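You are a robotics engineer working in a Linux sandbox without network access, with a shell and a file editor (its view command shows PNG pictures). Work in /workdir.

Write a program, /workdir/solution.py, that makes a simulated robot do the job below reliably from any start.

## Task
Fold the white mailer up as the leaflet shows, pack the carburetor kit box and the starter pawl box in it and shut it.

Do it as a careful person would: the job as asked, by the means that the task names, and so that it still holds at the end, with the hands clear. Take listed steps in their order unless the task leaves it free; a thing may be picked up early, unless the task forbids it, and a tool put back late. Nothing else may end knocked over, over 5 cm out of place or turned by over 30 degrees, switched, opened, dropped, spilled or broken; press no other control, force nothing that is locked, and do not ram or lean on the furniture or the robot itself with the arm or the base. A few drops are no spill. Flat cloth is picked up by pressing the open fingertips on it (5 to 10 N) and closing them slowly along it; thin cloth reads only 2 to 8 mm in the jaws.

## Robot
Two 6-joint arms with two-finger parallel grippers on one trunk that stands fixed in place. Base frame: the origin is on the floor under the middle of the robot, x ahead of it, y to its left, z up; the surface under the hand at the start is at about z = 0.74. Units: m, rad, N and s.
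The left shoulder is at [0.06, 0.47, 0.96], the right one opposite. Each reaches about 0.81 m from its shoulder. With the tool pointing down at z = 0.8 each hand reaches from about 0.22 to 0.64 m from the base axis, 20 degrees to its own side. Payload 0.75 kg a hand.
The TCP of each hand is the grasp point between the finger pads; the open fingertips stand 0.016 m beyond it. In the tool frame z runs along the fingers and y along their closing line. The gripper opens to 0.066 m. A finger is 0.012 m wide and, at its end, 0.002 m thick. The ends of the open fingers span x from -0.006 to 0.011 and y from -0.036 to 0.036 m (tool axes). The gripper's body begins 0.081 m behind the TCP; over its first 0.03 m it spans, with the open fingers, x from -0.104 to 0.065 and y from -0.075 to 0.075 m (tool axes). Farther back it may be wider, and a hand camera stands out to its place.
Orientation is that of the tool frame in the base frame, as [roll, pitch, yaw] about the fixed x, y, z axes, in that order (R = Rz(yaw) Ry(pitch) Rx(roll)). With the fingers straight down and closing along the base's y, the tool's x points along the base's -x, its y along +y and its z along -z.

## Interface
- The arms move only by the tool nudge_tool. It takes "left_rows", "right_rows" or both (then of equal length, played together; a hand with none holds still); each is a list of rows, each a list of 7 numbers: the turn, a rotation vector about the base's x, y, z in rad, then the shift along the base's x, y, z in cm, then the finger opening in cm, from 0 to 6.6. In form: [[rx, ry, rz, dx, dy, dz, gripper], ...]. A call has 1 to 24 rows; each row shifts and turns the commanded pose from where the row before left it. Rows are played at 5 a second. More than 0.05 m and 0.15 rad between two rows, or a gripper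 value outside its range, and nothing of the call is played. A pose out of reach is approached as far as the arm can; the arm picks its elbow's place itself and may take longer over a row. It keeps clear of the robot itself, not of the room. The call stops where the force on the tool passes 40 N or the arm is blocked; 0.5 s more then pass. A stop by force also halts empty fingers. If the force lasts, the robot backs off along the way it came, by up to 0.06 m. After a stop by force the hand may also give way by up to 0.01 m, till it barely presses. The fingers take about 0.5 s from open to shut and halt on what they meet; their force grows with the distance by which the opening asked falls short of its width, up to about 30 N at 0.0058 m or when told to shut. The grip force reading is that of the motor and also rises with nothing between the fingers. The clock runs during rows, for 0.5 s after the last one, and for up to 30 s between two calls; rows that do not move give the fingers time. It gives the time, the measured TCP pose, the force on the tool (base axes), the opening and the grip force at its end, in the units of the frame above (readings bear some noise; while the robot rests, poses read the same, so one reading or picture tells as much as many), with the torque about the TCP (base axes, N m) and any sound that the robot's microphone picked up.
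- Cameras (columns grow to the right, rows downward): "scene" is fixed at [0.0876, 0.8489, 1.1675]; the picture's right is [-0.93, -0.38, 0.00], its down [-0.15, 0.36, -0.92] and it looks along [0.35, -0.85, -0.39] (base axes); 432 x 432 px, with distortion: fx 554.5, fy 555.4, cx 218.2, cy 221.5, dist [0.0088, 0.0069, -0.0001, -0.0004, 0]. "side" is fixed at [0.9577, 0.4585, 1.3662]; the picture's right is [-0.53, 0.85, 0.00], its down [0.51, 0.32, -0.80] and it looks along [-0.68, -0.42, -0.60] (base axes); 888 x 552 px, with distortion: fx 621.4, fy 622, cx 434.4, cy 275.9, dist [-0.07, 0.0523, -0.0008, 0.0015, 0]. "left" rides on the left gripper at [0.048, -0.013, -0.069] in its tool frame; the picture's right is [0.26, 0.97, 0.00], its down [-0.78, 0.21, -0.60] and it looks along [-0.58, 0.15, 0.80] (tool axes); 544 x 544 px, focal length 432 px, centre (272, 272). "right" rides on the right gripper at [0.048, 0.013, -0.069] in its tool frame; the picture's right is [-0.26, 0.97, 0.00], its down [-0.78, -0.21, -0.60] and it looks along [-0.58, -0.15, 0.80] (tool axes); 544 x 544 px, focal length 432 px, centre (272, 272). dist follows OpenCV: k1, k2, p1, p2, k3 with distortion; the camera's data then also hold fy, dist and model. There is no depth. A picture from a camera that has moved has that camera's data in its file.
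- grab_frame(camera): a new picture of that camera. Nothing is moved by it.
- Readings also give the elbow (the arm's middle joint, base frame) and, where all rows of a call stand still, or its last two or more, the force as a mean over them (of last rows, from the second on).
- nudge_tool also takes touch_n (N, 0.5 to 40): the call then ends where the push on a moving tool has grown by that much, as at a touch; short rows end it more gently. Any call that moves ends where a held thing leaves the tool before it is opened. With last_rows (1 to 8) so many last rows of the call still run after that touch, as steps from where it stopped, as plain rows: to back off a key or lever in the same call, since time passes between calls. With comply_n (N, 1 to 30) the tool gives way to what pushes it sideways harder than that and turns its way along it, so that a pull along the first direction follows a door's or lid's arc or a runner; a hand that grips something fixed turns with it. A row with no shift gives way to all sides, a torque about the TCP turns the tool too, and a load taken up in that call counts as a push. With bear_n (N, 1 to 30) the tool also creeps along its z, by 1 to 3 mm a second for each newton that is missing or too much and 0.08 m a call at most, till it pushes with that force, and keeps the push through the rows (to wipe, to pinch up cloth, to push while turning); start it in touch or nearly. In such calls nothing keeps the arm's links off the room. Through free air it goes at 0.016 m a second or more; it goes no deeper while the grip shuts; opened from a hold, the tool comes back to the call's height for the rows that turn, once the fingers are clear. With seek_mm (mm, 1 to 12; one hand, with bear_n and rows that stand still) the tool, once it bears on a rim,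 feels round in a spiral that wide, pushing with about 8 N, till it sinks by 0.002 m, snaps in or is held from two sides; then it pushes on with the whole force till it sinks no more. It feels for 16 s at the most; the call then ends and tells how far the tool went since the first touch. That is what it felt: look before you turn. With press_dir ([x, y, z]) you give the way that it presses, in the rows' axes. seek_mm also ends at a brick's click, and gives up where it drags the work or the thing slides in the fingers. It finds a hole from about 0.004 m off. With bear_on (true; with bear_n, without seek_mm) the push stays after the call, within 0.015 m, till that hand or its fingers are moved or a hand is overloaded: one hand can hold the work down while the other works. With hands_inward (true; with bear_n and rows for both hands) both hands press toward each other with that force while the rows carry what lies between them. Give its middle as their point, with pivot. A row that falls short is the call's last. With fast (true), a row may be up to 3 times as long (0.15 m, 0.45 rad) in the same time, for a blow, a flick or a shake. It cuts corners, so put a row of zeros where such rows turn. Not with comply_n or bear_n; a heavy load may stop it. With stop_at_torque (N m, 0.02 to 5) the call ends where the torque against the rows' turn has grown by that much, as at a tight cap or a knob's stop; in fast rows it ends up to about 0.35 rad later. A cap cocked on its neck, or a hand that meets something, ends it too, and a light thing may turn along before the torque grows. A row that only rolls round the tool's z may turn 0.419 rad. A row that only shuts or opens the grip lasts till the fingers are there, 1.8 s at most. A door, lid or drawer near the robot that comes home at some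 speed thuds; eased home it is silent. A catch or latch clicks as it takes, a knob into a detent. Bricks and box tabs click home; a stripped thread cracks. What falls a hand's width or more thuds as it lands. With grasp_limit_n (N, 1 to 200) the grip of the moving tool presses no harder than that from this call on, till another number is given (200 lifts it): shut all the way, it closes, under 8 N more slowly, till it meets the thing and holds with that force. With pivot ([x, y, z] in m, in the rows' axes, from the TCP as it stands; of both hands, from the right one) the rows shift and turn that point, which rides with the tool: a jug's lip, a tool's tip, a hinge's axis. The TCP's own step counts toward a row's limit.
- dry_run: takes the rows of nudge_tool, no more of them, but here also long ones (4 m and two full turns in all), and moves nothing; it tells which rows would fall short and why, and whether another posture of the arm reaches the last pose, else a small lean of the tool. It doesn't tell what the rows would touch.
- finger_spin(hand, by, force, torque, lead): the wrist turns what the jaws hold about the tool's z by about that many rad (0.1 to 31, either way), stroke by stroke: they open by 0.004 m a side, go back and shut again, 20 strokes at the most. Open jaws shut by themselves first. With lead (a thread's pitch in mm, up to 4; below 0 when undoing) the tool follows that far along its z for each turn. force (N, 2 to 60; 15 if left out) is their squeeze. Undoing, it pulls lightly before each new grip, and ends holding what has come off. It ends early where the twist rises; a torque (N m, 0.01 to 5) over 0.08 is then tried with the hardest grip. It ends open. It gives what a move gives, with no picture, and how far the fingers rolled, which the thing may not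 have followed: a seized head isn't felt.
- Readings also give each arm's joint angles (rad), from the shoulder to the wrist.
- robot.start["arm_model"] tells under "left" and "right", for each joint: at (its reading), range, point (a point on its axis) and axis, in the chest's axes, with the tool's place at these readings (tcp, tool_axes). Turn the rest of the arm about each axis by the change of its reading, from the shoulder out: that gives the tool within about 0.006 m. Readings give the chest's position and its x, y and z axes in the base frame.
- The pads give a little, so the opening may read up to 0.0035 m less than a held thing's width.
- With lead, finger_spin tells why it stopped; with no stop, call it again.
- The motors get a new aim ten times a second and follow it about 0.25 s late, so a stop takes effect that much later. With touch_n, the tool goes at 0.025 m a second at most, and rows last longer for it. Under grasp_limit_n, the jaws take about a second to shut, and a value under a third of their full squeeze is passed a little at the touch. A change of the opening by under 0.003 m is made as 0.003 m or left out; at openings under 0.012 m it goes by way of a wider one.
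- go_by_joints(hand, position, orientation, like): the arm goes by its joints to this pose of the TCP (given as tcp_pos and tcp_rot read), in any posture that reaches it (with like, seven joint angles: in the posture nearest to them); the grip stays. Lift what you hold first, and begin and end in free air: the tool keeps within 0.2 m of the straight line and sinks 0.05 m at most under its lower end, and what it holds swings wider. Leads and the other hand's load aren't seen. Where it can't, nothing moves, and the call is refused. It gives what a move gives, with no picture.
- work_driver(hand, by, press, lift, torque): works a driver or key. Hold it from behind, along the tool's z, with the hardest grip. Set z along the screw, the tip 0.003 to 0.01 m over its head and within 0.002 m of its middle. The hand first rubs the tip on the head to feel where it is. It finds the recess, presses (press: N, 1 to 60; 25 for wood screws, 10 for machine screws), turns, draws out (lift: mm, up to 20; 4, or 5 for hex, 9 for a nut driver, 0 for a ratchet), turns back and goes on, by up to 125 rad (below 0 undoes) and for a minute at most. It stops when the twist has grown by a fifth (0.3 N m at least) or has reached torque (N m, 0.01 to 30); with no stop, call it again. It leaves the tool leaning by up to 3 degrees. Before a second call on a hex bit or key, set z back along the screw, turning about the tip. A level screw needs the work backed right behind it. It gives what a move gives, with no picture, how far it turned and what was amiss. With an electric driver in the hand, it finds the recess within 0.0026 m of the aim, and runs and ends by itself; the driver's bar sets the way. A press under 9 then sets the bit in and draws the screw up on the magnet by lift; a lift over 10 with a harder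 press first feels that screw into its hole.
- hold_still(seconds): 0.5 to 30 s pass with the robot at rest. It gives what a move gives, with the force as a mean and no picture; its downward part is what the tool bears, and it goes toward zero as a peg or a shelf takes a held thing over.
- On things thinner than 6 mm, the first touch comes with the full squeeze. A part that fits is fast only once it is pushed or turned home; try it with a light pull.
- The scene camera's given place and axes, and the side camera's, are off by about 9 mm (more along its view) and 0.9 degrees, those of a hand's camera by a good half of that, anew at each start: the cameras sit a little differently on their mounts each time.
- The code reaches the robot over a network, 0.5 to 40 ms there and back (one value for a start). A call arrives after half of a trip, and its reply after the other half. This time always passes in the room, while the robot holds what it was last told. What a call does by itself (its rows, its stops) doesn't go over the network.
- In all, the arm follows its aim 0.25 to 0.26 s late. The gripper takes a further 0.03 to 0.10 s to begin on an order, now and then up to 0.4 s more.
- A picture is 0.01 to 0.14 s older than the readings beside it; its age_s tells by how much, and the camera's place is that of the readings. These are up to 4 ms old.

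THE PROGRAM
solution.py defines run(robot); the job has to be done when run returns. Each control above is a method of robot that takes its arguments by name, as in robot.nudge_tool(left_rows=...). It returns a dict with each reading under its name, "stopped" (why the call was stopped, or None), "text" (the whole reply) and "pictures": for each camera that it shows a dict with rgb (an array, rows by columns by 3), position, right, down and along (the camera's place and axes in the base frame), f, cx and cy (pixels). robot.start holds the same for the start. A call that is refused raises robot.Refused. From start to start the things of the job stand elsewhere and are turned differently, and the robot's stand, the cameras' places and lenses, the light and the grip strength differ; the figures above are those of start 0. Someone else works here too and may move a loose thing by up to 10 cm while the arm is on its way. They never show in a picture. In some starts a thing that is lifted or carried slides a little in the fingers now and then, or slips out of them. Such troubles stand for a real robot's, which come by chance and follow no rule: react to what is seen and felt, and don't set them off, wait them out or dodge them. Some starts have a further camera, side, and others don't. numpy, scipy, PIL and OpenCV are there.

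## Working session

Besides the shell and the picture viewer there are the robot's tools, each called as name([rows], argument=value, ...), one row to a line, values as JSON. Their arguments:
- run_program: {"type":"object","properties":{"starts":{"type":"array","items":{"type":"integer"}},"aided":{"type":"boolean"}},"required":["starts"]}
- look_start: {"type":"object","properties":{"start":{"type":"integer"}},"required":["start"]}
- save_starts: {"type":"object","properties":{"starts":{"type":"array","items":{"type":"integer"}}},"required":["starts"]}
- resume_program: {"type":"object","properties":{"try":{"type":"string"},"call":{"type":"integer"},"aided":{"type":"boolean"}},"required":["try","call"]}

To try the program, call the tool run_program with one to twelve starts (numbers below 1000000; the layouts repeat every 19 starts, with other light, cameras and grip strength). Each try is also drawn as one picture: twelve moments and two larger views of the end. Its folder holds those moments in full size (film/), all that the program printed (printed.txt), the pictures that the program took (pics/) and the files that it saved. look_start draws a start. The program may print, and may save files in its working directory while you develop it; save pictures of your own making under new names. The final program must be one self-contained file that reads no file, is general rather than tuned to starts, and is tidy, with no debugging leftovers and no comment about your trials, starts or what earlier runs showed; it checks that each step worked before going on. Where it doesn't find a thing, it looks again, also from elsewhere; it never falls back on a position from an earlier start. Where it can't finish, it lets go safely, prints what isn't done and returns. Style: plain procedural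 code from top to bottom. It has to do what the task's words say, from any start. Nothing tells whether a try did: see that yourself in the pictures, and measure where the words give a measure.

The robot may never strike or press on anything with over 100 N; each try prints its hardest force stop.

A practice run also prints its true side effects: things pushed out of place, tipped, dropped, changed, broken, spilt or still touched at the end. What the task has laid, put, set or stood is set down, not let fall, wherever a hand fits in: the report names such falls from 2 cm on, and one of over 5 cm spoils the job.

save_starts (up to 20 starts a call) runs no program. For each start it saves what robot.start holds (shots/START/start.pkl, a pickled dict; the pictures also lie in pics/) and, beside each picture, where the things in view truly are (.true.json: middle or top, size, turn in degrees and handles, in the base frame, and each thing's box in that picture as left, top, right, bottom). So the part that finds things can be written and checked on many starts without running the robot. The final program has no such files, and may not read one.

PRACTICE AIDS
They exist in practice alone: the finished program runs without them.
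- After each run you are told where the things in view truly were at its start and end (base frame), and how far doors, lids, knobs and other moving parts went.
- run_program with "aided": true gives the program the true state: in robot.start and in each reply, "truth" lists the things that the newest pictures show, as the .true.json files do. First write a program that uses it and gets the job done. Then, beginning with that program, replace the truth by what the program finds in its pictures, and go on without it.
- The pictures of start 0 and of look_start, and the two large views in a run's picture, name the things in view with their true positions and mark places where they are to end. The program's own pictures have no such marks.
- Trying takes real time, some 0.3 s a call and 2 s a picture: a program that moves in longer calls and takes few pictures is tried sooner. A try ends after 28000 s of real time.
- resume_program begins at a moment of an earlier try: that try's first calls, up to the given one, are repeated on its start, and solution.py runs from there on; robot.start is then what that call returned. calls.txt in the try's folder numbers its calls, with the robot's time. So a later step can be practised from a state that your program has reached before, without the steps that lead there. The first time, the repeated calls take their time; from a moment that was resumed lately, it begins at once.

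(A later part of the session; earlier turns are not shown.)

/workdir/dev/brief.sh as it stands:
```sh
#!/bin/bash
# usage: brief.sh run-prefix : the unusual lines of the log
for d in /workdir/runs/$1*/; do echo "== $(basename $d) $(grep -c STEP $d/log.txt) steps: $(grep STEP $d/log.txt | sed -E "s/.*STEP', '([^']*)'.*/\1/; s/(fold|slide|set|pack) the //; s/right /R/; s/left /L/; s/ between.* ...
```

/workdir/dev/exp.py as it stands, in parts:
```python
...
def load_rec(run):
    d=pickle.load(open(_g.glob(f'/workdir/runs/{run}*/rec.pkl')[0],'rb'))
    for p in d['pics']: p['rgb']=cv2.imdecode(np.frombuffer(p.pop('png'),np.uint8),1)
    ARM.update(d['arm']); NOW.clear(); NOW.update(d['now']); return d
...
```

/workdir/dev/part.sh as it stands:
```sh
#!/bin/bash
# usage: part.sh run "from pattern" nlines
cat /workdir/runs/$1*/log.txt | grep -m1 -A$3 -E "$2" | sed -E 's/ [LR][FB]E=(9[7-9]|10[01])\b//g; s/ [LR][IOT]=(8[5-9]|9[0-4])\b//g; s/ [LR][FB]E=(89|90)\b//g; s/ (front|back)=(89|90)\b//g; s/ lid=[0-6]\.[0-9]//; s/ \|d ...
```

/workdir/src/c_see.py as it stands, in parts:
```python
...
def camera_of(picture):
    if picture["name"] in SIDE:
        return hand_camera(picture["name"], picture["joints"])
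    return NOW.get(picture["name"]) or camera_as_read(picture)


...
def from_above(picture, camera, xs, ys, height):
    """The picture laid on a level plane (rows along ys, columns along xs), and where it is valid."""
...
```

```bash
cd /workdir; cat src/g_pack.py src/h_job.py; cat dev/aided_stub.py; cat dev/exp.py
```

```text
# ---------------------------------------------------------------- packing

SLOTS = {"carburetor kit box": -27, "starter pawl box": 33}  # where each lies along the floor, mm


def grasp_pose(hand, middle, yaw, height, lean):
    """Across the width of a box that lies with its length along yaw, the tool leaning toward its near end."""
    return np.array([*middle[:2], TABLE + height - 0.0125]), rot(EZ * (yaw + np.pi / 2)) @ turn(EX, lean) @ tilted(180, 0, -90)


def best_grasp(box, leans):
    """(hand, yaw, lean) with which a hand reaches the box most easily, or None."""
    for lean in leans:
        choices = []
        for hand, side in SIDE.items():
            for yaw in (box["yaw"], box["yaw"] + np.pi):
                pose = grasp_pose(hand, box["middle"], yaw, box["size"][2], lean)
                if reachable(hand, pose) and reachable(hand, raised(pose, 50)) and joints_for_tip(hand, pose)[4] > 0.3:
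                    choices.append((abs(joints_for_tip(hand, pose)[5]) - 20 * side * box["middle"][1], hand, yaw, lean))
        if choices:
            return min(choices)[1:]
    return None


def pick_up(name, hand, yaw, lean):
    """Look at a small box once more from close above, take it lightly by its long sides and lift it."""
    box = NOW["boxes"][name]
    fly(hand, raised(grasp_pose(hand, box["middle"], yaw, box["size"][2], lean), 55), OPEN)
    settle(hand)
    seen = find_box(name, snap(hand), box["middle"], 0.02)
    twist = seen and (seen["yaw"] - yaw + np.pi / 2) % np.pi - np.pi / 2
    if not seen or np.linalg.norm(seen["middle"] - box["middle"]) > 0.02 or abs(twist) > 0.2:
        raise Stuck("the %s is no longer where it was seen" % name)
    trace(("hover", np.round((seen["middle"] - box["middle"]) * 1000, 1).tolist(), round(twist, 3)))
    grasp = grasp_pose(hand, seen["middle"], yaw + twist, box["size"][2], lean)
    move(free=True, **{hand: raised(grasp, 22)})
    settle(hand)
    move(step=8, **{hand: grasp})
    if tip(hand)[0][2] > grasp[0][2] + 0.007:
        raise Stuck("the fingers did not get down beside the %s" % name)
    grip(options={"grasp_limit_n": 10}, **{hand: 0})
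    trace(gap(hand), hand)
    NOW["carrying"] = box
    check_hold(hand)
    move(step=12, **{hand: raised(grasp, 45)})
    check_hold(hand)


def check_hold(hand):
    if abs(gap(hand) + 1 - NOW["carrying"]["size"][1] * 1000) > 4:
        raise Stuck("the box is not in the jaws")


def slide_in_jaws(name, hand, lean):
    """How far (m) the carried box's middle lies from where it was meant to in the jaws."""
    def pose_of(x):
        return meant + level @ x[:3], level @ rot(EY * x[3])

    size, (p, R) = SIZES[name], tip(hand)
    level = R @ grasp_pose(hand, p, 0, size[2], lean)[1].T
    meant, view = p + level[:, 2] * (0.0125 - size[2] / 2), edge_view(snap(hand))
    x, share = max((fit_box(name, [view], np.array([along, 0, 0, 0]), np.array([0.004, 0.001, 0.003, 0.08]), pose_of)
                    for along in np.linspace(-0.018, 0.018, 9)), key=lambda fit: fit[1] - 5 * abs(fit[0][0]))
    trace(("in jaws", np.round(x * 1000, 1).tolist(), round(share, 2)))
    return level @ x[:3] * (share > 0.45)


def release(hand, spare):
    box, NOW["carrying"] = NOW["carrying"], None
    grip(4, {"grasp_limit_n": 200}, **{hand: min(box["size"][1] * 1000 + spare, OPEN)})
    return box


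def clearance(box, points):
    """How far (m) the nearest of these points lies from a small box, seen from above."""
    local = np.abs((points - box["middle"]) @ rot(EZ * box["yaw"]))[:, :2]
    return np.linalg.norm(np.maximum(local - box["size"][:2] / 2, 0), axis=1).min()


def work_area(goal):
    """Points where the mailer will pass on its way to the goal, and where the hands will work low over the table."""
    areas = [lattice([0.2, -0.31, 0], [0.485, 0.25, 0], 0.015), lattice([0.26, -0.36, 0], [0.39, 0.36, 0], 0.015)]
    return np.vstack(areas + [outline_points(on_the_way(NOW["place"], goal, t)) for t in np.linspace(0.1, 1, 19)])


def set_aside(name, area):
    """Move a small box to the nearest spot that is clear of the work."""
    box = NOW["boxes"][name]
    grasp = best_grasp(box, (17, 32, 2))
    if grasp is None:
        raise Stuck("the %s is out of reach" % name)
    hand, yaw, lean = grasp
    side = SIDE[hand]
    farthest = max(side * box["middle"][1], 0.29)
    taken = np.vstack([outline_points(NOW["place"])] + [other["middle"][None] for other in NOW["boxes"].values() if other is not box])
    spots = [dict(box, middle=np.array([x, y * side, box["middle"][2]]), yaw=-side * np.pi / 2)
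             for x, y in lattice([0.33, 0.2], [min(NOW["leaflet"] - 0.05, 0.55), farthest], 0.012)]
    spots = [s for s in spots if reachable(hand, raised(grasp_pose(hand, s["middle"], s["yaw"], box["size"][2], lean), 45))]
    goal = max(spots, key=lambda s: 5 * min(clearance(s, taken), 0.012) + min(clearance(s, area), 0.02)
               - 0.02 * np.linalg.norm(s["middle"] - box["middle"]))
    park(OTHER[hand])
    pick_up(name, hand, yaw, lean)
    pose = grasp_pose(hand, goal["middle"], goal["yaw"], box["size"][2], lean)
    fly(hand, raised(pose, 45))
    move(step=6, **{hand: raised(pose, -1)})
    release(hand, 20)
    NOW["boxes"][name] = goal
    trace(("aside", goal["middle"], clearance(goal, area)))
    move(**{hand: raised(pose, 60)})


def lies_inside(box):
    return box is not None and np.all(np.abs(in_mailer(box["middle"])[:2]) < [62, 32])


def pack(name):
    """Lay a small box on the mailer's floor, its length from front to back, and see that it lies there."""
    def over_floor(y, height):
        return pose_at((x, y, rest + height), turn(EY, -4 * np.sign(x)) @ turn(EX, 17) @ tilted(180, 0, -90))

    box = look_for_box(name)
    if lies_inside(box):
        NOW["packed"].append(name)
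        return
    if best_grasp(box, (17,)) is None:
        set_aside(name, outline_points(NOW["place"]))
        return
    x, rest = SLOTS[name], box["size"][2] * 1000 - 8.5
    if any(in_mailer(NOW["boxes"][other]["middle"])[0] * x > 0 for other in NOW["packed"]):
        x = -x
    hand, yaw, lean = best_grasp(box, (17,))
    park(OTHER[hand])
    pick_up(name, hand, yaw, lean)
    fly(hand, over_floor(-25, 100))
    move(free=True, step=10, **{hand: over_floor(1, 80)})
    settle(hand)
    check_hold(hand)
    y = 2 - in_mailer(at(0, 0, 0) + slide_in_jaws(name, hand, lean))[1]
    move(step=10, **{hand: [over_floor(y, 75), over_floor(y, 55), over_floor(y, 8)]})
    move(step=3, **{hand: over_floor(y, -1)})
    trace(gap(hand), hand)
    release(hand, 7)
    NOW["boxes"][name] = dict(box, middle=at(x, 2, box["size"][2] * 500 + 3), yaw=NOW["place"][2] + np.pi / 2)
    move(step=12, **{hand: [over_floor(y, 30), over_floor(-3, 75)]})
    grip(**{hand: OPEN})
    seen = find_box(name, snap(hand), NOW["boxes"][name]["middle"], 0.02)
    if lies_inside(seen):
        NOW["boxes"][name] = seen
        NOW["packed"].append(name)
        trace(("laid", np.round(in_mailer(seen["middle"]), 1).tolist()))
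    move(step=12, **{hand: over_floor(-25, 100)})
    trace("out", hand)


# ---------------------------------------------------------------- the lid

def hold_inside(hand):
    hold_down(hand, 96, 11, turn(EX, 25) @ tilted(180, -3, -90), OPEN, 24, 100)


def fold_flap(hand):
    """Take the tuck flap from the side and roll the hand about its crease."""
    def on_flap(angle, out=0.0):
        point, _ = on_panel("flap", {"flap": angle}, 55 + out, 220.1 + 42, 0)
        return spot(hand, point, turn(EX, NOW["folds"]["lid"] + angle) @ tilted(180, 88, 180))

    hold_inside(OTHER[hand])
    fly(hand, on_flap(0, 60), 40)
    move(free=True, step=10, **{hand: on_flap(0)})
    grip(**{hand: 0})
    trace(gap(hand), hand)
    for angles in ((15, 30), (45, 60), (75, 90), (105, 120), (135, 150)):
        move(step=6, **{hand: [on_flap(angle) for angle in angles]})
        trace(gap(hand), hand)
    NOW["reply"] = NOW["robot"].hold_still(seconds=4)
    move(step=10, **{hand: [on_flap(angle) for angle in (130, 105, 80)]})
    grip(**{hand: 30})
    move(**{hand: on_flap(80, 70)})
    NOW["folds"]["flap"] = 80
    let_go(OTHER[hand], 100)
    trace("out", hand)


def fold_wing(hand):
    """Sweep a lid wing in with one finger, then pinch it flat on the lid, so that it springs back to square."""
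    def stage(angle, reach, behind, spare, force):
        point, way = on_panel("right wing", {"right wing": angle}, 77 + reach, 172, behind)
        opening = (on_panel("lid", {}, 60, 172, spare)[0] - point)[1]
        return stage_of(hand, point, tilted(177, 76), 1, np.clip(opening, 14 * (angle < 170), OPEN), way * force)

    hold_inside(OTHER[hand])
    start, opening, _ = stage(-8, 46, 22, 0, 0)
    fly(hand, drawn_back(start, 50), opening)
    move(free=True, **{hand: start})
    sweep(hand, [stage(*figures) for figures in ((15, 48, 6, 18, 3), (45, 48, 4, 18, 3), (75, 47, 3, 18, 2.5), (100, 46, 3, 10, 2.5),
                                                 (125, 44, 3, 4, 2), (150, 40, 3, 2, 1))])
    last = stage(178, 36, 3, 2, 0)
    move(step=6, grips={hand: 0}, **{hand: last[0]})
    NOW["reply"] = NOW["robot"].hold_still(seconds=3)
    trace("pinch", hand)
    for pose, opening, _ in (stage(140, 42, 5, 14, 0), stage(100, 50, 8, 18, 0)):
        move(step=10, grips={hand: opening}, **{hand: pose})
    move(**{hand: drawn_back(pose, 75)})
    NOW["folds"][hand + " wing"] = 98
    let_go(OTHER[hand], 100)
    trace("out", hand)


def shut_lid(hand):
    """Take the lid by its front crease, squeeze the flap in, and lead it down behind the front wall."""
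    def stage(lid, flap, spare, along, down):
        folds = {"lid": lid, "flap": flap}
        on_lid, way = on_panel("lid", folds, 12, 220.1 - 24, 1.4 + spare)
        on_flap, _ = on_panel("flap", folds, 12, 220.1 + 24, 1.4 + spare)
        axes = turn(EX, NOW["folds"]["back"] + lid + flap / 2 - 180) @ tilted(180, np.interp(lid, [10, 32, 50], [50, 26, 8]), 0)
        return stage_of(hand, on_lid, axes, -1, np.linalg.norm(on_lid - on_flap), way * down + np.cross(EX, way) * along)

    def on_top(lid, lean, opening, force):
        point, way = on_panel("lid", {"lid": lid}, 10, 220.1 - 22, 3)
        return stage_of(hand, point, turn(EX, lean) @ tilted(180, 8, 0), -1, opening, way * force)

    def push(stages):
        for pose, opening, force in stages:
            move(step=6, grips={hand: opening}, **{hand: (pressed(hand, pose, force)[0], pose[1])})
            trace(round(opening), hand)

    lid, flap = NOW["folds"]["lid"], NOW["folds"]["flap"]
    hold_down(OTHER[hand], 83, -12, tilted(180, 35, 180), 30, 18, z=75)
    start, opening, _ = stage(lid, flap, 8, 0, 0)
    fly(hand, drawn_back(start, 45), opening)
    move(free=True, step=10, **{hand: start})
    push([stage(lid, 100, 0, 2, 0), stage(lid + 3, 118, 0, 6, 1)]
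         + [stage(max(angle, lid + 3), 120, 0, along, 3) for angle, along in ((18, 8), (32, 7), (45, 6), (57, 5), (70, 3))]
         + [on_top(70, 30, 45, 3)])
    let_go(OTHER[hand])
    push([on_top(78, 15, OPEN, 4), on_top(88, 0, OPEN, 6), on_top(90, 0, OPEN, 15)])
    NOW["reply"] = NOW["robot"].hold_still(seconds=3)
    move(step=8, **{hand: [raised(on_top(90, 0, OPEN, 0)[0], height) for height in (10, 80)]})
    NOW["folds"].update(lid=90, flap=88)
    trace("out", hand)


# ---------------------------------------------------------------- the job

BLANK_PLACE = np.array([0.37, 0.0, np.radians(-105)])  # where the front and back walls are folded
EAR_PLACE = np.array([0.385, 0.0, np.radians(-90)])  # where the ears are folded, well off the robot's platform
BOX_PLACE = np.array([0.36, 0.0, np.radians(-90)])  # where all the rest is done


def attempt(what, action, *arguments):
    """Do a step; where it gets stuck, let go and draw back."""
    trace(("STEP", what))
    try:
        action(*arguments)
    except Stuck as trouble:
        print("While trying to %s: %s." % (what, trouble))
        trace(("STUCK", str(trouble)))
        retreat()


def until(done, what, action, *arguments, tries=3, doubt=()):
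    """Do a step and look at the result, again if need be, until it is seen to be done."""
    for _ in range(tries):
        if done():
            return
        attempt(what, action, *arguments)
        look(*doubt)
    if not done():
        raise Stuck("could not " + what)


def fold(name, least, action, *arguments, doubt=()):
    until(lambda: NOW["folds"][name] > least, "fold the " + name, action, *arguments, doubt=(name, *doubt))


def straighten(place):
    until(lambda: is_at(place, 0.015, 5), "set the mailer straight", slide_by_wall, "right", place)


def make_room(goal):
    """Move the small boxes aside where they lie in the way of the work."""
    for name in SLOTS:
        area, least = work_area(goal), 0.008
        for _ in range(4):
            box = look_for_box(name)
            if clearance(box, area) >= least:
                break
            attempt("set the %s aside" % name, set_aside, name, area)
            if NOW["boxes"][name] is not box:
                least = min(least, clearance(NOW["boxes"][name], area) - 0.008)


def lay_out():
    find_blank()
    find_leaflet(calibrate(VIEWS[::2]))
    trace(("leaflet", NOW["leaflet"]))
    make_room(BLANK_PLACE)
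    until(lambda: is_at(BLANK_PLACE), "slide the blank between the arms", drag, BLANK_PLACE, tries=12)
    park(*SIDE)
    calibrate(VIEWS)
    make_room(BLANK_PLACE)


def fold_walls():
    fold("back", 30, start_wall, "right", 1, doubt=["right back ear"])
    until(lambda: is_at(BLANK_PLACE), "slide the blank between the arms", drag, BLANK_PLACE)
    fold("back", 83, flatten_back, doubt=["lid"])
    fold("front", 30, start_wall, "left", -1, doubt=["left front ear"])
    fold("front", 83, flatten_front)


def fold_ears():
    for hand in ("right", "left"):
        straighten(EAR_PLACE)
        fold(hand + " back ear", 85, fold_ear, hand, 1, doubt=["back"])
        fold(hand + " front ear", 85, fold_ear, hand, -1, doubt=["front"])


def fold_sides():
    for hand in ("right", "left"):
        straighten(BOX_PLACE)
        fold(hand + " outer", 30, raise_side, hand, doubt=[hand + " top"])
        for wall, end in (("back", 1), ("front", -1)):
            if NOW["folds"][wall] < 84 and NOW["folds"][OTHER[hand] + " outer"] < 20:
                attempt("set the %s wall upright" % wall, fold_ear, OTHER[hand], end)
                look(wall)
        fold(hand + " outer", 85, lock_side, hand, doubt=[hand + " top", hand + " inner"])


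def pack_boxes():
    for name in SLOTS:
        until(lambda: name in NOW["packed"], "pack the " + name, pack, name, tries=6)


def shut():
    fold("flap", 65, fold_flap, "right", doubt=["lid"])
    for hand in ("right", "left"):
        fold(hand + " wing", 88, fold_wing, hand, doubt=["lid"])
    straighten(BOX_PLACE)
    fold("lid", 85, shut_lid, "right", doubt=["flap"])


STAGES = {"laying the blank out": lay_out, "raising the front and back walls": fold_walls, "folding the ears in": fold_ears,
          "locking the side walls": fold_sides, "packing the two boxes": pack_boxes, "shutting the lid": shut}


def run(robot):
    begin(robot)
    left = list(STAGES)
    try:
        while left:
            STAGES[left[0]]()
            left.pop(0)
        print("The mailer is folded, packed and shut.")
    except Stuck as trouble:
        print("Stopped: %s. Not done: %s." % (trouble, "; ".join(left)))
        attempt("let go", retreat)
    attempt("draw the hands back", park, *SIDE)
import sys
sys.path.insert(0,'/workdir/dev')
from exp import *
def run(robot):
    go(robot)
from lib import *
import lib
LOG=open('log.txt','w')
def pr(*a):
    print(*[np.round(x,1).tolist() if isinstance(x,np.ndarray) else (round(float(x),3) if isinstance(x,(float,np.floating)) else x) for x in a],file=LOG,flush=True)
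def short(n): return ''.join(w[0] for w in n.split()).upper() if ' ' in n else n
def T(*names):
    pl,f,th=truth_of(NOW.get('truth',[]))
    s=' '.join(f'{short(n)}={v:.{int(abs(v)<6)}f}' for n,v in f.items() if (not names and abs(v)>3.5) or any(k in n for k in names))
    if pl is not None and 'tref' in NOW:
        pl=to_cal(pl); d=in_mailer(np.r_[pl[:2],th['white mailer']['centre'][2]]); s+=f" |d {d[0]:.0f} {d[1]:.0f} {d[2]:.0f} {(np.degrees(pl[2]-NOW['place'][2])+180)%360-180:.0f} t{th['white mailer']['tilt']}"
    return s
def H(h): 
    r=NOW['reply']; p=in_mailer(tip(h)[0]); g=in_mailer(ARM[h]['goal'][0])
    return f"{h[0]}:({p[0]:.0f},{p[1]:.0f},{p[2]:.1f}) e({p[0]-g[0]:.0f},{p[1]-g[1]:.0f},{p[2]-g[2]:.0f}) F{np.round(np.array(r[h+'_wrist_force'])@rot(EZ*NOW['place'][2])).astype(int).tolist()}".replace(', ',',')+(' STOP '+r['stopped'][:60] if r['stopped'] else '')
def setup(robot,tag):
    begin(Proxy(robot)); fn=f'/workdir/dev/cal_{tag}.pkl'
    if os.path.exists(fn):
        c=pickle.load(open(fn,'rb'))
        for h in SIDE: ARM[h].update(cal=c[h][0],mount=c[h][1]); ARM[h]['goal']=tip(h)
        NOW['place']=c['place']
        away()
    else:
        e=calibrate(); pr('cal',e,NOW['place'].tolist()); 
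        for h in SIDE: pr(h,ARM[h]['cal']*1000)
        pickle.dump(dict(place=NOW['place'],**{h:(ARM[h]['cal'],ARM[h]['mount']) for h in SIDE}),open(fn,'wb'))
    t=truth_of(robot.start['truth'])[0]; NOW['toff']=NOW['place']-t
def true_place():
    pl=truth_of(NOW['truth'])[0]; return pl+NOW['toff']

def finger(x,y,z,R,opening=66.0):
    """pose that puts the lower finger's end at x,y,z"""
    p,A=pose_at((x,y,z),R); return p+A[:,1]*opening/2000*np.sign(A[2,1]),A
def FH(h,opening=66.0):
    p,A=tip(h); g,B=ARM[h]['goal']; s=np.sign(B[2,1]); p=in_mailer(p-A[:,1]*opening/2000*s); g=in_mailer(g-B[:,1]*opening/2000*s)
    return f"{h[0]}f:({p[0]:.0f},{p[1]:.0f},{p[2]:.1f}) e({p[0]-g[0]:.0f},{p[1]-g[1]:.0f},{p[2]-g[2]:.1f}) F{np.round(np.array(NOW['reply'][h+'_wrist_force'])@rot(EZ*NOW['place'][2])).astype(int).tolist()}".replace(', ',',')

import copy
class Proxy:
    def __init__(s,robot,n=0): s.r=robot; s.start=robot.start; s.Refused=robot.Refused; s.n=n; s.log=[]
    def __getattr__(s,name):
        f=getattr(s.r,name)
        def g(**k):
            s.n+=1; r=f(**k)
            if name=='go_by_joints' and s.n>3: pr('GBJ',k['hand'],r['stopped'])
            if name=='nudge_tool':
                s.log.append(({h:ARM[h]['command'] for h in SIDE},{a:b for a,b in r.items() if a not in('pictures','truth')}))
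                snd=[l for l in r['text'].split('\n') if 'sound' in l.lower() or 'click' in l.lower()]
                if snd: pr('SOUND',snd)
                if any('out of reach' in k for k in r): pr('REACH',[k for k in r if 'out of reach' in k][0][:40])
                if r['stopped']: pr('STOPPED',r['stopped'][:NOW.get('stoplen',100)])
            if 'truth' in r: NOW['truth']=r['truth']
            return r
        return g
def ck(name,say=True):
    n=NOW['robot'].n
    if say: pr('CK',name,n,'t',NOW['reply']['t'])
    now={k:v for k,v in NOW.items() if k not in('robot','views')}; now['reply']={k:v for k,v in now['reply'].items() if k!='pictures'}
    pickle.dump((n,now,{h:dict(a,pictures=[]) for h,a in ARM.items()}),open(f'ck_{n}.pkl','wb'))
def resume(robot,run,n):
    n,now,arm=pickle.load(open(_g.glob(f'/workdir/runs/{run}*/ck_{n}.pkl')[0],'rb'))
    NOW.update(now); ARM.update(arm); NOW['robot']=Proxy(robot,n)
def dump(): pickle.dump((NOW['robot'].log,ARM),open('calls.pkl','wb'))
def FM(f): return rot(EZ*NOW['place'][2])@np.array(f,float)
def hold(s): NOW['reply']=NOW['robot'].hold_still(seconds=s)
def EH(side='right'):
    f=truth_of(NOW['truth'])[1]; a=np.radians(np.cumsum([f.get(side+' '+n,np.nan) for n in('outer','top','inner')]))
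    return f"edge {88.2+np.cos(a)@[69.1,6.8,67.4]:.1f},{np.sin(a)@[69.1,6.8,67.4]:.1f}"
def trace(tag,*hands):
    pr(' ',tag,*[H(h) for h in hands],T())
lib.trace=trace
def to_cal(p):
    t,c=NOW['tref']; d=c[2]-t[2]; return np.r_[c[:2]+rot(EZ*d)[:2,:2]@(np.array(p[:2])-t[:2]),p[2]+d]
def true_look(*doubt):
    if 'tref' not in NOW: return
    tr=[]; NOW['tag']=('look',NOW['robot'].n,doubt,NOW['place'].copy(),dict(NOW['folds']),list(NOW['packed']),NOW['tref'])
    for h in outward(SIDE): fly(h,look_pose(h),OPEN)
    for n in ('left','right')+tuple(n for n in FIXED if n in NOW['robot'].start['pictures']): snap(n); tr+=NOW['truth']
    NOW['unseen']=[d for d in doubt if d not in truth_of(tr)[1]]
    if NOW['unseen']: pr('UNSEEN',NOW['unseen'])
    NOW['tag']=None; NOW['truth']=tr; pl,f,th=truth_of(tr); old=NOW['place']
    if pl is not None: NOW['place']=to_cal(pl); NOW['place'][2]=old[2]+(NOW['place'][2]-old[2]+np.pi)%(2*np.pi)-np.pi
    NOW['folds'].update(f); pr('LOOK',NOW['robot'].n,NOW['place']*[1000,1000,57.3],'moved',(NOW['place']-old)*[1000,1000,57.3],T().split('|')[0])
    ck('auto',False)
def true_box(name):
    h='left' if 'carb' in name else 'right'; th=truth_of(NOW['robot'].start['truth'])[2]
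    guess=NOW['boxes'][name]['middle'] if name in NOW['boxes'] else np.array(th[name]['centre'])
    NOW['tag']=('box',name,NOW['place'].copy(),dict(NOW['folds']),NOW['tref']); park(OTHER[h])
    for v in (-45,45):
        pose=view_pose(h,guess,tilted(heading(h,guess)+v,0),0.27)
        if roomy(h,pose): fly(h,pose,OPEN); snap(h)
    NOW['tag']=None; t=truth_of(NOW['truth'])[2][name]; p=to_cal([*t['centre'][:2],np.radians(t['yaw'])])
    NOW['boxes'][name]=dict(middle=np.r_[p[:2],t['centre'][2]],yaw=p[2],size=np.array(t['size'])); pr('BOX',name[:4],p*[1000,1000,57.3],t['tilt'])
_cal=lib.calibrate
def aided_cal(a):
    NOW['tag']=('cal',len(a)); r=_cal(a); NOW['tag']=None
    if NOW.get('truth'):
        t=truth_of([x for p in REC[-6:] for x in p['truth']])[0]; c=NOW['place'].copy(); t[2]=c[2]+(t[2]-c[2]+np.pi)%(2*np.pi)-np.pi
        NOW['tref']=(t,c); pr('toff',(c-t)*[1000,1000,57.3])
    return r
lib.calibrate=aided_cal
def use_truth(): lib.look=true_look; lib.look_for_box=true_box
def F(n): return truth_of(NOW['truth'])[1].get(n,np.nan)
def away():
    for h in SIDE: fly(h,park_pose(h))

_play=lib.play
def dev_play(paths,grips=None,free=False,**o):
    import inspect
    where=[f'{f.function}:{f.lineno}' for f in inspect.stack()[1:5] if f.function not in('move','fly','<module>')][:1]
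    for h,path in paths.items():
        if OTHER[h] in paths: continue
        pl,bx,lf=NOW['place'],NOW['boxes'],NOW['leaflet']; NOW.update(place=None,boxes={},leaflet=9)
        pts,rad=obstacles(h); lib.TABLE=0
        g=ARM[h]['grip'] if not grips or h not in grips else float(np.broadcast_to(grips[h],len(path))[-1])
        qs=np.array([joints_for_tip(h,p) for p in path])
        c=min(room(h,q,hand_blocks(h,g),pts,rad) for q in qs[::-2])
        lib.TABLE=0.74; NOW.update(place=pl,boxes=bx,leaflet=lf)
        if c<0.008: pr('   TIGHT',h,where,round(c*1000))
        if qs[:,2].min()<0.5 or abs(qs[:,3]).max()>2.75 or qs[:,4].min()<0.22 or qs[:,4].max()>2.05 or abs(qs[:,5]).max()>2.97: pr('   JOINTS',h,where,qs[:,2:].min(0),qs[:,2:].max(0))
    return _play(paths,grips,free,**o)
lib.play=dev_play
BOXN={'carb':'carburetor kit box','pawl':'starter pawl box'}
def true_boxes():
    th=truth_of(NOW['truth'])[2]
    for k,n in BOXN.items():
        if n in th: NOW['boxes'][k]=dict(middle=np.array(th[n]['centre'])+[*NOW['toff'][:2],0],yaw=np.radians(th[n]['yaw']),size=np.array(th[n]['size']))
def B():
    th=truth_of(NOW['truth'])[2]
    return ' '.join(f"{k}{np.round(in_mailer(np.array(th[n]['centre'])+[*NOW['toff'][:2],0])).tolist()} y{th[n]['yaw']-np.degrees(NOW['place'][2]):.0f} t{th[n]['tilt']}" for k,n in BOXN.items() if n in th)
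# recording of pictures for offline vision work
REC=[]
_snap=lib.snap
def rec_snap(name):
    p=_snap(name); REC.append(dict({k:v for k,v in p.items() if k!='rgb'},png=cv2.imencode('.png',p['rgb'])[1].tobytes(),truth=NOW.get('truth'),tag=NOW.get('tag'),
        hands={h:(joints(h),gap(h)) for h in SIDE},cam=camera_of(p),mount=ARM[name]['mount'] if name in SIDE else None,t=NOW['reply']['t'])); return p
lib.snap=snap=rec_snap
def save_rec(**k): pickle.dump(dict(pics=REC,arm={h:dict(a,pictures=[]) for h,a in ARM.items()},now={a:b for a,b in NOW.items() if a not in('robot','views','reply')},**k),open('rec.pkl','wb'))
def load_rec(run):
    d=pickle.load(open(_g.glob(f'/workdir/runs/{run}*/rec.pkl')[0],'rb'))
    for p in d['pics']: p['rgb']=cv2.imdecode(np.frombuffer(p.pop('png'),np.uint8),1)
    ARM.update(d['arm']); NOW.clear(); NOW.update(d['now']); return d
import glob as _g

def go(robot,first=0,last=9,back=None):
    t0=time.time()
    try:
        if back: resume(robot,*back)
        else: begin(Proxy(robot))
        for st in list(STAGES.values())[first:last]: st()
        pr('DONE')
    except Stuck as e: pr('FAILED',str(e))
    except Exception as e:
        import traceback; pr(traceback.format_exc())
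    finally:
        pr('calls',NOW['robot'].n,'pics',len(REC),'cpu',round(time.process_time()),'real',round(time.time()-t0)); save_rec(start=robot.start.get('truth'))

_look=lib.look; _lfb=lib.look_for_box
def seen_look(*doubt):
    NOW['tag']=('look',NOW['robot'].n,doubt,NOW['place'].copy(),dict(NOW['folds']),list(NOW['packed']),NOW.get('tref')); old=NOW['place'].copy(); k=len(REC)
    try: _look(*doubt)
    finally: NOW['tag']=None
    f=NOW['folds']; s=' '.join(f'{short(n)}={v:.0f}' for n,v in f.items() if abs(v)>7)
    if 'tref' in NOW:
        NOW['truth']=[t for p in REC[k:] for t in p['truth']]; pl,tf,th=truth_of(NOW['truth'])
        s+=' ERR '+' '.join(f'{short(n)}{f[n]-v:+.0f}' for n,v in tf.items() if abs(f[n]-v)>(2 if n in('front','back') else 8))
        if pl is not None: e=to_cal(pl)-NOW['place']; e[2]=(e[2]+np.pi)%(2*np.pi)-np.pi; s+=str((e*[1000,1000,57.3]).round().astype(int).tolist())
    pr('LOOK',NOW['robot'].n,(NOW['place']*[1000,1000,57.3]).round().astype(int),'moved',((NOW['place']-old)*[1000,1000,57.3]).round().astype(int),s); ck('auto',False)
def seen_box(name):
    NOW['tag']=('box',name,NOW['place'].copy(),dict(NOW['folds']),NOW.get('tref'))
    try: b=_lfb(name)
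    finally: NOW['tag']=None
    pr('BOX',name[:4],b['middle']*1000,np.degrees(b['yaw'])); return b
lib.look=seen_look; lib.look_for_box=seen_box
```

```bash
cd /workdir; dev/brief.sh 059_start5; dev/part.sh 059_start5 "STEP', 'slide" 110 | cut -c1-200
```

```text
== 059_start5 31 steps:  starter asidex2, blankx4, starter aside, backx3, blank, back, frontx2, straight, RBEx2, RFE, LBE, LFE, straight, Routerx2, Louterx2, carburetor, starter, flap, Rwing, Lwing, lid,
STOPPED stopped in row 22 (right hand): the held thing left the tool; the commanded pose is now the measured
  ('STUCK', 'the right hand was stopped on its way') 
REACH right hand out of reach, approached as f
  ('fit', 0.06, (0.19)) 
  ('fit', 0.13, (0.57)) 
  ('fit', 0.06, (0.68)) 
LOOK 137 [336, 96, 193] moved [6, 12, -16] RT=80 ERR RT+80[0, 1, 0]
  ('fit', 0.06, (0.62)) 
  ('fit', 0.06, (0.65)) 
REACH left hand out of reach, approached as fa
STOPPED stopped in row 3 (right hand): the force on the tool passed its limit at 64 N (the readings are from
STOPPED stopped in row 3 (right hand): the force on the tool passed its limit at 49 N (the readings are from
REACH left hand out of reach, approached as fa
STOPPED stopped in row 10 (right hand): the force on the tool passed its limit at 40 N (the readings are fro
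LOOK 320 [272, 30, 269] moved [-3, 22, 11] front=52 RBE=31 ERR front+51[0, 0, 0]
REACH left hand out of reach, approached as fa
LOOK 348 [268, 37, 269] moved [-3, 6, 1] front=58 back=39 RBE=31 ERR front+57[1, -1, 0]
LOOK 602 [377, 1, 268] moved [-2, -2, 1] front=85 back=93 LFE=-15 RI=9 ERR RI+8[0, 0, 0]
LOOK 630 [376, -1, 268] moved [-1, -2, 0] front=88 back=93 RI=10 ERR RI+9[0, 0, 0]
LOOK 643 [360, 1, 270] moved [0, 1, 0] front=87 back=92 RI=11 ERR RI+10[0, 0, -1]
DONE
  ('STEP', 'slide the blank between the arms') 
   JOINTS right ['drag:390'] [0.2, -0.1, 1.3, 0.2] [2.0, -0.1, 1.6, 2.2]
   JOINTS right ['touch_down:31'] [0.2, -0.1, 1.6, 2.2] [0.2, -0.1, 1.6, 2.2]
REACH right hand out of reach, approached as f
   JOINTS right ['touch_down:32'] [0.2, -0.1, 1.6, 2.2] [0.2, -0.1, 1.6, 2.2]
   JOINTS right ['touch_down:33'] [0.2, -0.1, 1.6, 2.2] [0.2, -0.1, 1.6, 2.2]
REACH right hand out of reach, approached as f
   JOINTS right ['touch_down:36'] [0.2, -0.1, 1.5, 2.2] [0.3, -0.1, 1.6, 2.2]
REACH right hand out of reach, approached as f
  ('dragged', 0.5) l:(4,-71,1.5) e(-10,1,5) F[-5,-4,12] r:(-18,128,15.1) e(-10,-11,10) F[10,7,1]  |d 5 -17 1 -39 t0
  ('fit', 0.025, (0.13))  |d 6 -17 2 -39 t0
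  ('fit', 0.06, (0.19))  |d 6 -17 2 -39 t0
  ('fit', 0.13, (0.57))  |d 6 -17 2 -39 t0
LOOK 109 [312, 136, 162] moved [-11, 12, -39]  ERR [-1, 1, 0]
  ('STEP', 'slide the blank between the arms')  |d 1 -1 2 -0 t0
  ('dragged', 0.5) l:(-17,-70,1.4) e(-11,6,7) F[-5,-4,11] r:(4,128,2.6) e(2,-22,15) F[-5,-8,4]  |d -12 -9 2 -16 t0
  ('fit', 0.025, (0.29))  |d -11 -9 2 -16 t0
  ('fit', 0.06, (0.68))  |d -11 -9 2 -16 t0
LOOK 137 [336, 96, 193] moved [6, 12, -16] RT=80 ERR RT+80[0, 1, 0]
  ('STEP', 'slide the blank between the arms') 
  ('dragged', 0.75) l:(-65,-54,1.2) e(-2,7,7) F[-3,0,2] r:(52,115,1.5) e(-7,-0,11) F[-8,1,0]  |d -21 5 2 -16 t0
  ('fit', 0.025, (0.24))  |d -21 4 2 -16 t0
  ('fit', 0.06, (0.62))  |d -21 4 2 -16 t0
LOOK 165 [299, 42, 223] moved [15, 14, -16]  ERR [-1, 2, 0]
  ('STEP', 'slide the blank between the arms')  |d -0 -2 2 0 t0
  ('dragged', 1.4) l:(-99,-9,1.0) e(-4,20,8) F[-8,4,12] r:(82,69,1.3) e(-13,-9,10) F[3,-8,15]  |d -20 8 1 -14 t0
  ('fit', 0.025, (0.31))  |d -19 8 2 -14 t0
  ('fit', 0.06, (0.65))  |d -19 8 2 -14 t0
LOOK 193 [282, -1, 254] moved [10, 18, -14]  ERR [-1, 1, 0]
  ('cal', 14, 13, [0.0, 0.0])  |d -1 -1 2 0 t0
  ('cal', [2.8, 2.0, 1.6, 2.2, 2.0, 2.6, 1.5, 2.4, 2.8, 4.1, 2.3, 2.5, 2.9], [[35, 7, -8, -52, -43, -20, -3, 5, 0, -1, -1, 0, 5, 1, 1], [-23, -8, -10, 108, 23, -17, 3, -5, -2, -1, 1, 1, -8, 2, -1]])  
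toff [-1.1, 3.2, -0.6]
  ('box', 'carb', (0.81)) 
  ('box', 'carb', (0.81)) 
BOX carb [288.5, 423.8, 749.5] 105.234
  ('box', 'star', (0.86)) 
  ('box', 'star', (0.86)) 
BOX star [509.7, -202.3, 750.7] 81.841
  ('STEP', 'set the starter pawl box aside') 
  ('box', 'star', (0.84)) 
  ('hover', [-0.7, -0.0, -0.8], (0.014)) 
  41.0 r:(131,279,4.0) e(3,-2,-4) F[-3,1,2] 
  ('aside', array([ 0.51 , -0.2  ,  0.751]), (0.004000000000000021)) 
  ('box', 'star', (0.82)) 
  ('box', 'star', (0.82)) 
BOX star [507.6, -199.4, 750.9] 89.802
  ('STEP', 'fold the back') 
   TIGHT left ['hold_down:48'] -6
REACH left hand out of reach, approached as fa
  ('in', 11) r:(101,73,5.1) e(13,1,0) F[21,-4,18] 
  up r:(85,74,36.6) e(5,2,-2) F[5,-1,-2] RBE=40 |d -2 0 1 1 t0
STOPPED stopped in row 3 (right hand): the force on the tool passed its limit at 64 N (the readings are from
  under r:(132,101,30.4) e(0,0,0) F[-1,0,2] STOP stopped in row 3 (right hand): the force on the tool passed  RBE=15 |d -2 0 1 1 t0
   TIGHT right ['start_wall:96'] 4
STOPPED stopped in row 3 (right hand): the force on the tool passed its limit at 49 N (the readings are from
  lift r:(132,101,30.0) e(0,0,-0) F[1,-1,3] RBE=15 |d -2 0 1 1 t0
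  out r:(137,93,95.6) e(4,5,-11) F[-3,2,-6] RBE=17 |d -8 -3 2 5 t0
  ('fit', 0.025, (0.66)) RBE=17 |d -8 -3 2 5 t0
LOOK 291 [275, 9, 258] moved [-1, 9, 5] RBE=16 ERR [0, 0, 0]
  ('STEP', 'fold the back') RBE=17
   TIGHT left ['hold_down:48'] -6
REACH left hand out of reach, approached as fa
  ('in', 11) r:(103,73,4.6) e(16,1,0) F[24,-8,21] RBE=17
  up r:(81,73,37.7) e(2,1,-1) F[1,0,-5] RBE=48 |d -1 -0 1 0 t0
STOPPED stopped in row 10 (right hand): the force on the tool passed its limit at 40 N (the readings are fro
  under r:(95,124,30.5) e(0,0,0) F[-2,1,-1] STOP stopped in row 10 (right hand): the force on the tool passed RBE=20 |d -1 -0 1 0 t0
   TIGHT right ['start_wall:96'] 3
  lift r:(67,26,85.2) e(2,-0,2) F[-1,1,2] RBE=32 |d -20 -7 1 10 t0
  out r:(134,89,111.0) e(1,1,4) F[-3,3,-3] RBE=32 |d -20 -7 1 10 t0
  ('fit', 0.025, (0.64)) RBE=32 |d -20 -7 1 10 t0
LOOK 320 [272, 30, 269] moved [-3, 22, 11] front=52 RBE=31 ERR front+51[0, 0, 0]
  ('STEP', 'fold the back') RBE=32
   TIGHT left ['hold_down:48'] -5
REACH left hand out of reach, approached as fa
  ('in', 13) r:(93,76,5.7) e(7,4,1) F[13,-5,9] RBE=32
  up r:(79,73,38.7) e(1,1,-0) F[0,2,-5] RBE=54
  under r:(61,116,30.0) e(8,8,-3) F[8,-3,4] RBE=36 |d -1 1 1 2 t0
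   TIGHT right ['start_wall:96'] 3
  lift r:(74,43,81.0) e(9,16,-2) F[2,7,-7] RBE=34 back=84 |d -1 -3 2 -0 t0
  out r:(132,89,108.4) e(-1,1,2) F[-3,3,-5] RBE=32 back=39 |d -5 -3 1 1 t0
  ('fit', 0.025, (0.58)) RBE=32 |d -5 -3 1 1 t0
LOOK 348 [268, 37, 269] moved [-3, 6, 1] front=58 back=39 RBE=31 ERR front+57[1, -1, 0]
  ('STEP', 'slide the blank between the arms') RBE=32 |d 1 1 1 -0 t0
   TIGHT left ['touch_down:36'] 5
   TIGHT left ['touch_down:36'] 3
  ('dragged', 1) l:(-119,-28,2.4) e(6,-0,9) F[4,1,6] r:(78,3,3.0) e(-11,-7,11) F[-10,1,2] RBE=32 back=35 |d -0 -5 1 2 t0
  ('fit', 0.025, (0.7)) RBE=32 |d -0 -5 2 2 t0
LOOK 375 [357, 2, 257] moved [-4, 2, 2] back=35 RBE=31 ERR [0, 0, 0]
  ('STEP', 'fold the back') RBE=32
  ('flat', np.int64(156)) r:(53,-9,33.5) e(2,6,8) F[-2,1,6] RBE=-62 LBE=-62 back=158 |d 2 1 2 -1 t0
  out r:(133,101,99.7) e(0,-1,2) F[-2,3,-5] LBE=-29 RBE=-24 |d 2 -1 2 -1 t0
  ('fit', 0.025, (0.69)) RBE=-24 |d 2 -1 2 -1 t0
LOOK 409 [356, 1, 257] moved [-1, -1, -1] back=94 LBE=-30 RBE=-24 ERR [0, 0, 0]
  ('STEP', 'fold the front') RBE=-24
  ('in', 14) l:(-100,-86,4.6) e(-14,2,1) F[-18,-12,16] back=93 RBE=-24
  up l:(-83,-87,40.6) e(-4,1,2) F[-4,-1,-2] LFE=48 back=93 RBE=-24 LBE=-29 |d 1 -0 1 -0 t0
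  under l:(-60,-105,30.4) e(-7,2,-2) F[-8,-2,-4] LFE=33 back=93 front=6 RBE=-24 LBE=-29 |d 1 -0 1 -0 t0
  lift l:(-67,-51,84.4) e(-4,-5,-5) F[-6,-9,4] front=95 LFE=31 back=93 RBE=-24 LBE=-29 |d 2 0 1 -0 t0
  out l:(-135,-94,108.8) e(-3,-0,1) F[1,4,-5] front=52 back=92 LFE=21 RBE=-24 |d 3 0 1 -0 t0
  ('fit', 0.025, (0.65)) LFE=21 RBE=-24 front=52 |d 3 0 1 -0 t0
LOOK 440 [356, -3, 257] moved [0, -3, 0] front=52 back=93 LFE=22 LBE=-29 RBE=-24 ERR [0, 0, 0]
  ('STEP', 'fold the front') LFE=21 RBE=-24 front=52
  ('flat', np.int64(166)) r:(-18,-4,25.2) e(-11,-23,8) F[11,-8,10] front=152 LFE=-43 back=92 LBE=-29 RFE=-43 RBE=-24 |d 2 5 1 1 t0
  out r:(-18,-81,124.0) e(-3,1,3) F[-1,1,-3] LFE=-15 LBE=-29 RFE=-19 back=92 |d 1 1 2 1 t0
  ('fit', 0.025, (0.67)) RFE=-19 LFE=-15 RBE=-24 |d 1 1 2 1 t0
LOOK 474 [358, -4, 257] moved [2, -1, 0] back=92 LFE=-16 LBE=-30 RFE=-19 RBE=-24 ERR [-1, 0, 0]
  ('STEP', 'set the mailer straight') RFE=-19 LFE=-15 RBE=-24
  1.9 r:(31,-52,47.8) e(-1,-1,-0) F[7,-2,1] RFE=-19 back=92 RBE=-24 LFE=-15 |d -1 -1 2 -1 t0
  slid r:(32,-53,48.2) e(-0,-1,0) F[7,-5,1] RFE=-19 RBE=-24 LFE=-15 |d -0 -1 2 -1 t0
  ('fit', 0.025, (0.66)) LFE=-15 RFE=-19 |d -0 -1 1 -1 t0
LOOK 487 [385, 0, 270] moved [0, 0, 0] LFE=-16 LBE=-29 RFE=-19 RBE=-23 ERR [-1, 0, 0]
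```

```bash
cd /workdir; ls runs/059_start5 runs/059_start5/film; grep -h leaflet runs/059*/log.txt runs/056*/log.txt; sed -n '272,292p' runs/059_start5/calls.txt | cut -c1-330; for r in 059_start4 059_start8; do dev/brief.sh $r; done
```

```text
runs/059_start5:
calls.txt
ck_109.pkl
ck_137.pkl
ck_165.pkl
ck_193.pkl
ck_291.pkl
ck_320.pkl
ck_348.pkl
ck_375.pkl
ck_409.pkl
ck_440.pkl
ck_474.pkl
ck_487.pkl
ck_516.pkl
ck_544.pkl
ck_573.pkl
ck_602.pkl
ck_630.pkl
ck_643.pkl
ck_669.pkl
ck_721.pkl
ck_747.pkl
ck_785.pkl
ck_820.pkl
ck_851.pkl
ck_877.pkl
ck_904.pkl
ck_932.pkl
ck_963.pkl
film
film.png
log.txt
pics
printed.txt
rec.pkl
solution.py

runs/059_start5/film:
00_0s.png
01_75s.png
02_165s.png
03_361s.png
04_578s.png
05_720s.png
06_907s.png
07_1087s.png
08_1331s.png
09_1534s.png
10_1697s.png
11_1807s.png
  ('leaflet', np.float64(0.6700000000000002))  |d 0 0 1 0 t0
  ('leaflet', np.float64(0.7460000000000002))  |d 0 0 1 0 t0
  ('leaflet', np.float64(0.6820000000000002))  |d 0 0 1 0 t0
  ('leaflet', np.float64(0.5740000000000001))  |d 0 0 1 0 t0
  ('leaflet', 0.56)  |d 0 0 1 -0 t0
  ('leaflet', np.float64(0.6220000000000001))  |d 0 0 1 0 t0
  ('leaflet', np.float64(0.6420000000000001))  |d 0 0 1 0 t0
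  ('leaflet', np.float64(0.5820000000000001))  |d 0 0 1 0 t0
  ('leaflet', np.float64(0.6380000000000001))  |d 0 0 1 0 t0
  ('leaflet', np.float64(0.6580000000000001))  |d 0 0 1 0 t0
  ('leaflet', 0.56)  |d 0 0 1 -0 t0
  ('leaflet', np.float64(0.6620000000000001))  |d 0 0 1 0 t0
272 507.6 s nudge_tool
273 508.5 s nudge_tool
274 509.6 s nudge_tool
275 511.7 s nudge_tool
276 516.3 s nudge_tool
277 518.4 s nudge_tool
278 522.5 s nudge_tool
279 523.8 s nudge_tool
280 524.9 s nudge_tool
281 526.0 s nudge_tool
282 529.5 s hold_still
283 534.8 s nudge_tool
284 535.8 s nudge_tool
285 536.9 s nudge_tool
286 542.0 s nudge_tool
287 546.8 s nudge_tool
288 546.8 s grab_frame
289 547.0 s grab_frame
290 547.2 s grab_frame
291 547.3 s grab_frame
292 555.0 s nudge_tool
== 059_start4 26 steps:  carburetor aside, starter aside, blank, backx2, blankx2, back, frontx2, straight, RBE, RFE, LBE, LFE, straight, Routerx2, Louterx2, carburetor, starter, flap, Rwing, Lwing, lid,
  ('fit', 0.06, (0.65)) 
REACH left hand out of reach, approached as fa
STOPPED stopped in row 10 (right hand): the force on the tool passed its limit at 40 N (the readings are fro
LOOK 183 [294, 22, -98] moved [6, 18, 8] RBE=35 ERR front+2[0, 0, -1]
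REACH left hand out of reach, approached as fa
STOPPED stopped in row 3 (right hand): the held thing left the tool; the commanded pose is now the measured 
LOOK 812 [354, -7, -88] moved [-5, -10, 0] back=91 lid=91 flap=85 LW=100 RW=115 ERR RW+16[0, 0, 0]
DONE
== 059_start8 26 steps:  starter aside, blankx2, back, blankx2, back, frontx2, straight, RBE, RFE, LBE, LFE, straight, Routerx2, Louterx2, carburetor, starter, flap, Rwing, Lwing, straight, lid,
STOPPED stopped in row 2 (left hand): the force on the tool passed its limit at 40 N (the readings are from 
LOOK 417 [387, 15, -92] moved [-1, 4, 1] front=88 LFE=-20 LBE=-33 RT=-7 RI=10 ERR RT-8 RI+9[-1, 0, 0]
LOOK 448 [386, 12, -92] moved [-1, -3, 0] front=88 back=93 LFE=-20 RT=-8 RI=11 ERR RT-9[-1, 1, 0]
REACH left hand out of reach, approached as fa
DONE
```

```bash
cd /workdir; cat dev/lib.py; cat dev/d6.py | head -60; python - <<'E'
import json,glob
for s in range(19):
    f=glob.glob(f'shots/{s}/pics/*scene.true.json')+glob.glob(f'shots/{s}/pics/*side.true.json')+glob.glob(f'shots/{s}/pics/*left.true.json')+glob.glob(f'shots/{s}/pics/*right.true.json')
    d={}
    for x in f:
        j=json.load(open(x))
        for t in (j if isinstance(j,list) else j.get('things',[])): d[t['name']]=t
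    print(s,[(n[:14],[round(v,3) for v in t.get('centre',t.get('top'))],t.get('yaw')) for n,t in d.items() if 'leaf' in n or n=='white mailer'])
print(list(d))
E
```

```text
import glob as _g
for _f in sorted(_g.glob('/workdir/src/[a-y]_*.py')): exec(compile(open(_f).read(),_f,'exec'),globals())
import pickle,json,os,time
np.set_printoptions(suppress=True,linewidth=200,precision=3)
TN={'front wall':'front','back wall':'back','lid':'lid','tuck flap':'flap'}
for _w in SIDE: TN.update({_w+' front ear':_w+' front ear',_w+' back ear':_w+' back ear',_w+' outer wall':_w+' outer',_w+' wall top':_w+' top',_w+' inner wall':_w+' inner',_w+' lid wing':_w+' wing'})
def truth_of(things):
    th={t['name']:t for t in things}; m=th.get('white mailer')
    return (np.array([*m['centre'][:2],np.radians(m['yaw'])]) if m else None),{TN[n[13:]]:t['now'] for n,t in th.items() if 'now' in t},th
def shot_truth(i):
    return truth_of([t for f in _g.glob(f'/workdir/shots/{i}/pics/*.true.json') for t in json.load(open(f))['things']])
from off import *
import off
start(0.37,0,-105,dict.fromkeys(PANELS,0.0),0.6)
NOW.update(carrying=None,clicks=0,packed=[])
def fl(*d):
    for h in outward(SIDE): lib.fly(h,look_pose(h),OPEN)
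    NOW['clicks']=0
lib.look=fl
_g=lib.grip
def g2(rows=3,options=None,**o):
    _g(rows,options,**o)
    if options and options.get('grasp_limit_n')==2: NOW['clicks']+=1
    if options and options.get('grasp_limit_n')==10 and 'want' in NOW: NOW['held']=NOW['want']
    if options and options.get('grasp_limit_n')==200: NOW.pop('held',0)
lib.grip=g2; lib.gap=lambda h:NOW['held'] if 'held' in NOW and ARM[h]['grip']==0 else ARM[h]['grip']
def fb(n,p,near=None,r=0):
    NOW['want']=SIZES[n][1]*1000-1
    return dict(NOW['boxes'].get(n) or (dict(middle=np.array([.28,.42,.749]),yaw=1.57,size=SIZES[n]) if 'carb' in n else dict(middle=np.array([.39,-.41,.75]),yaw=-.8,size=SIZES[n])))
lib.find_box=fb; lib.snap=lambda h:1; lib.look_for_box=exp._lfb; lib.slide_in_jaws=lambda *a:np.zeros(3)
lib.trace=lambda t,*a: print(t) if isinstance(t,tuple) and t[0] in('STEP','STUCK') else None
for h in SIDE:
    for a in((-64,.38),(-40,.42)): print(roomy(h,look_pose(h,*a)),clear.qinfo(h,look_pose(h,*a)))
make_room(BLANK_PLACE)
for st in list(STAGES.values())[1:]: st()
print('done')
0 [('white mailer', [0.302, 0.092, 0.741], -75.0)]
1 [('white mailer', [0.363, -0.087, 0.741], -108.0)]
2 [('white mailer', [0.374, 0.073, 0.741], -55.0)]
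3 [('white mailer', [0.332, 0.044, 0.741], -57.0)]
4 [('white mailer', [0.271, -0.044, 0.741], -69.0)]
5 [('white mailer', [0.426, 0.198, 0.741], 147.0)]
6 [('white mailer', [0.323, -0.059, 0.741], -63.0)]
7 [('white mailer', [0.417, -0.14, 0.741], -111.0)]
8 [('white mailer', [0.337, 0.106, 0.741], -97.0)]
9 [('white mailer', [0.355, -0.043, 0.741], -107.0)]
10 [('white mailer', [0.401, 0.081, 0.741], -57.0)]
11 [('white mailer', [0.328, -0.046, 0.741], -61.0)]
12 [('white mailer', [0.237, -0.076, 0.741], -80.0)]
13 [('white mailer', [0.381, -0.11, 0.741], -115.0)]
14 [('white mailer', [0.413, 0.094, 0.741], 152.0)]
15 [('white mailer', [0.347, -0.027, 0.741], -86.0)]
16 [('white mailer', [0.307, 0.005, 0.741], -117.0)]
17 [('white mailer', [0.346, -0.11, 0.741], -99.0)]
18 [('white mailer', [0.419, -0.001, 0.741], 139.0)]
['white mailer', 'carburetor kit box', 'white mailer inside', 'starter pawl box', 'white mailer left lid wing', 'white mailer lid', 'white mailer left back ear', 'white mailer tuck flap', 'white mailer right wall top', 'white mailer right outer wall', 'white mailer right inner wall', 'white mailer right front ear', 'white mailer back wall', 'white mailer right back ear', 'white mailer left outer wall', 'white mailer right lid wing']
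```

View /workdir/runs/059_start5/film/04_578s.png

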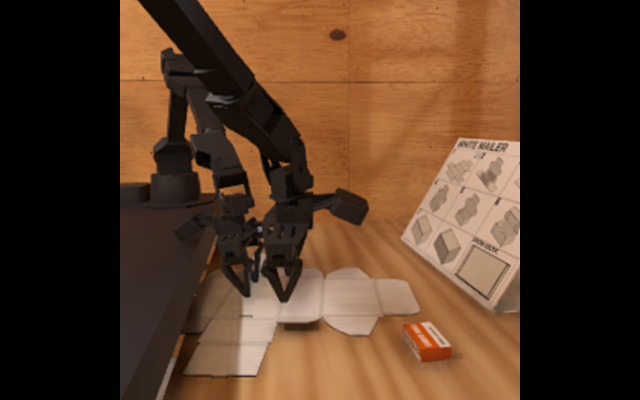

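```bash
cd /workdir/dev; cat > /tmp/l.py <<'E'
from exp import *
outs=[]
for run in ('059_start5','059_start4','059_start8'):
    d=load_rec(run); P=[p for p in d['pics'] if p['tag'] and p['tag'][0]=='cal' and p['tag'][1]==4]
    xs,ys=np.arange(0.1,0.85,0.002),np.arange(0.5,-0.5,-0.002)
    acc=[];
    for p in P:
        rgb,valid=from_above(p,camera_of(p),xs,ys,TABLE); valid&=rgb[...,0]>45
        acc.append(np.where(valid[...,None],rgb,np.nan))
    m=np.nan_to_num(np.nanmedian(acc,0)).astype(np.uint8)
    for x in (0.17,NOW['leaflet']): cv2.line(m,(int((x-0.1)/0.002),0),(int((x-0.1)/0.002),500),(0,255,0),1)
    outs.append(m)
cv2.imwrite('/workdir/pics/m.png',np.hstack(outs)[...,::-1])
E
PYTHONPATH=. python /tmp/l.py 2>&1 | tail -3
```

```text
  File "/workdir/src/a_base.py", line 1, in <module>
    import cv2
ModuleNotFoundError: No module named 'cv2'
```

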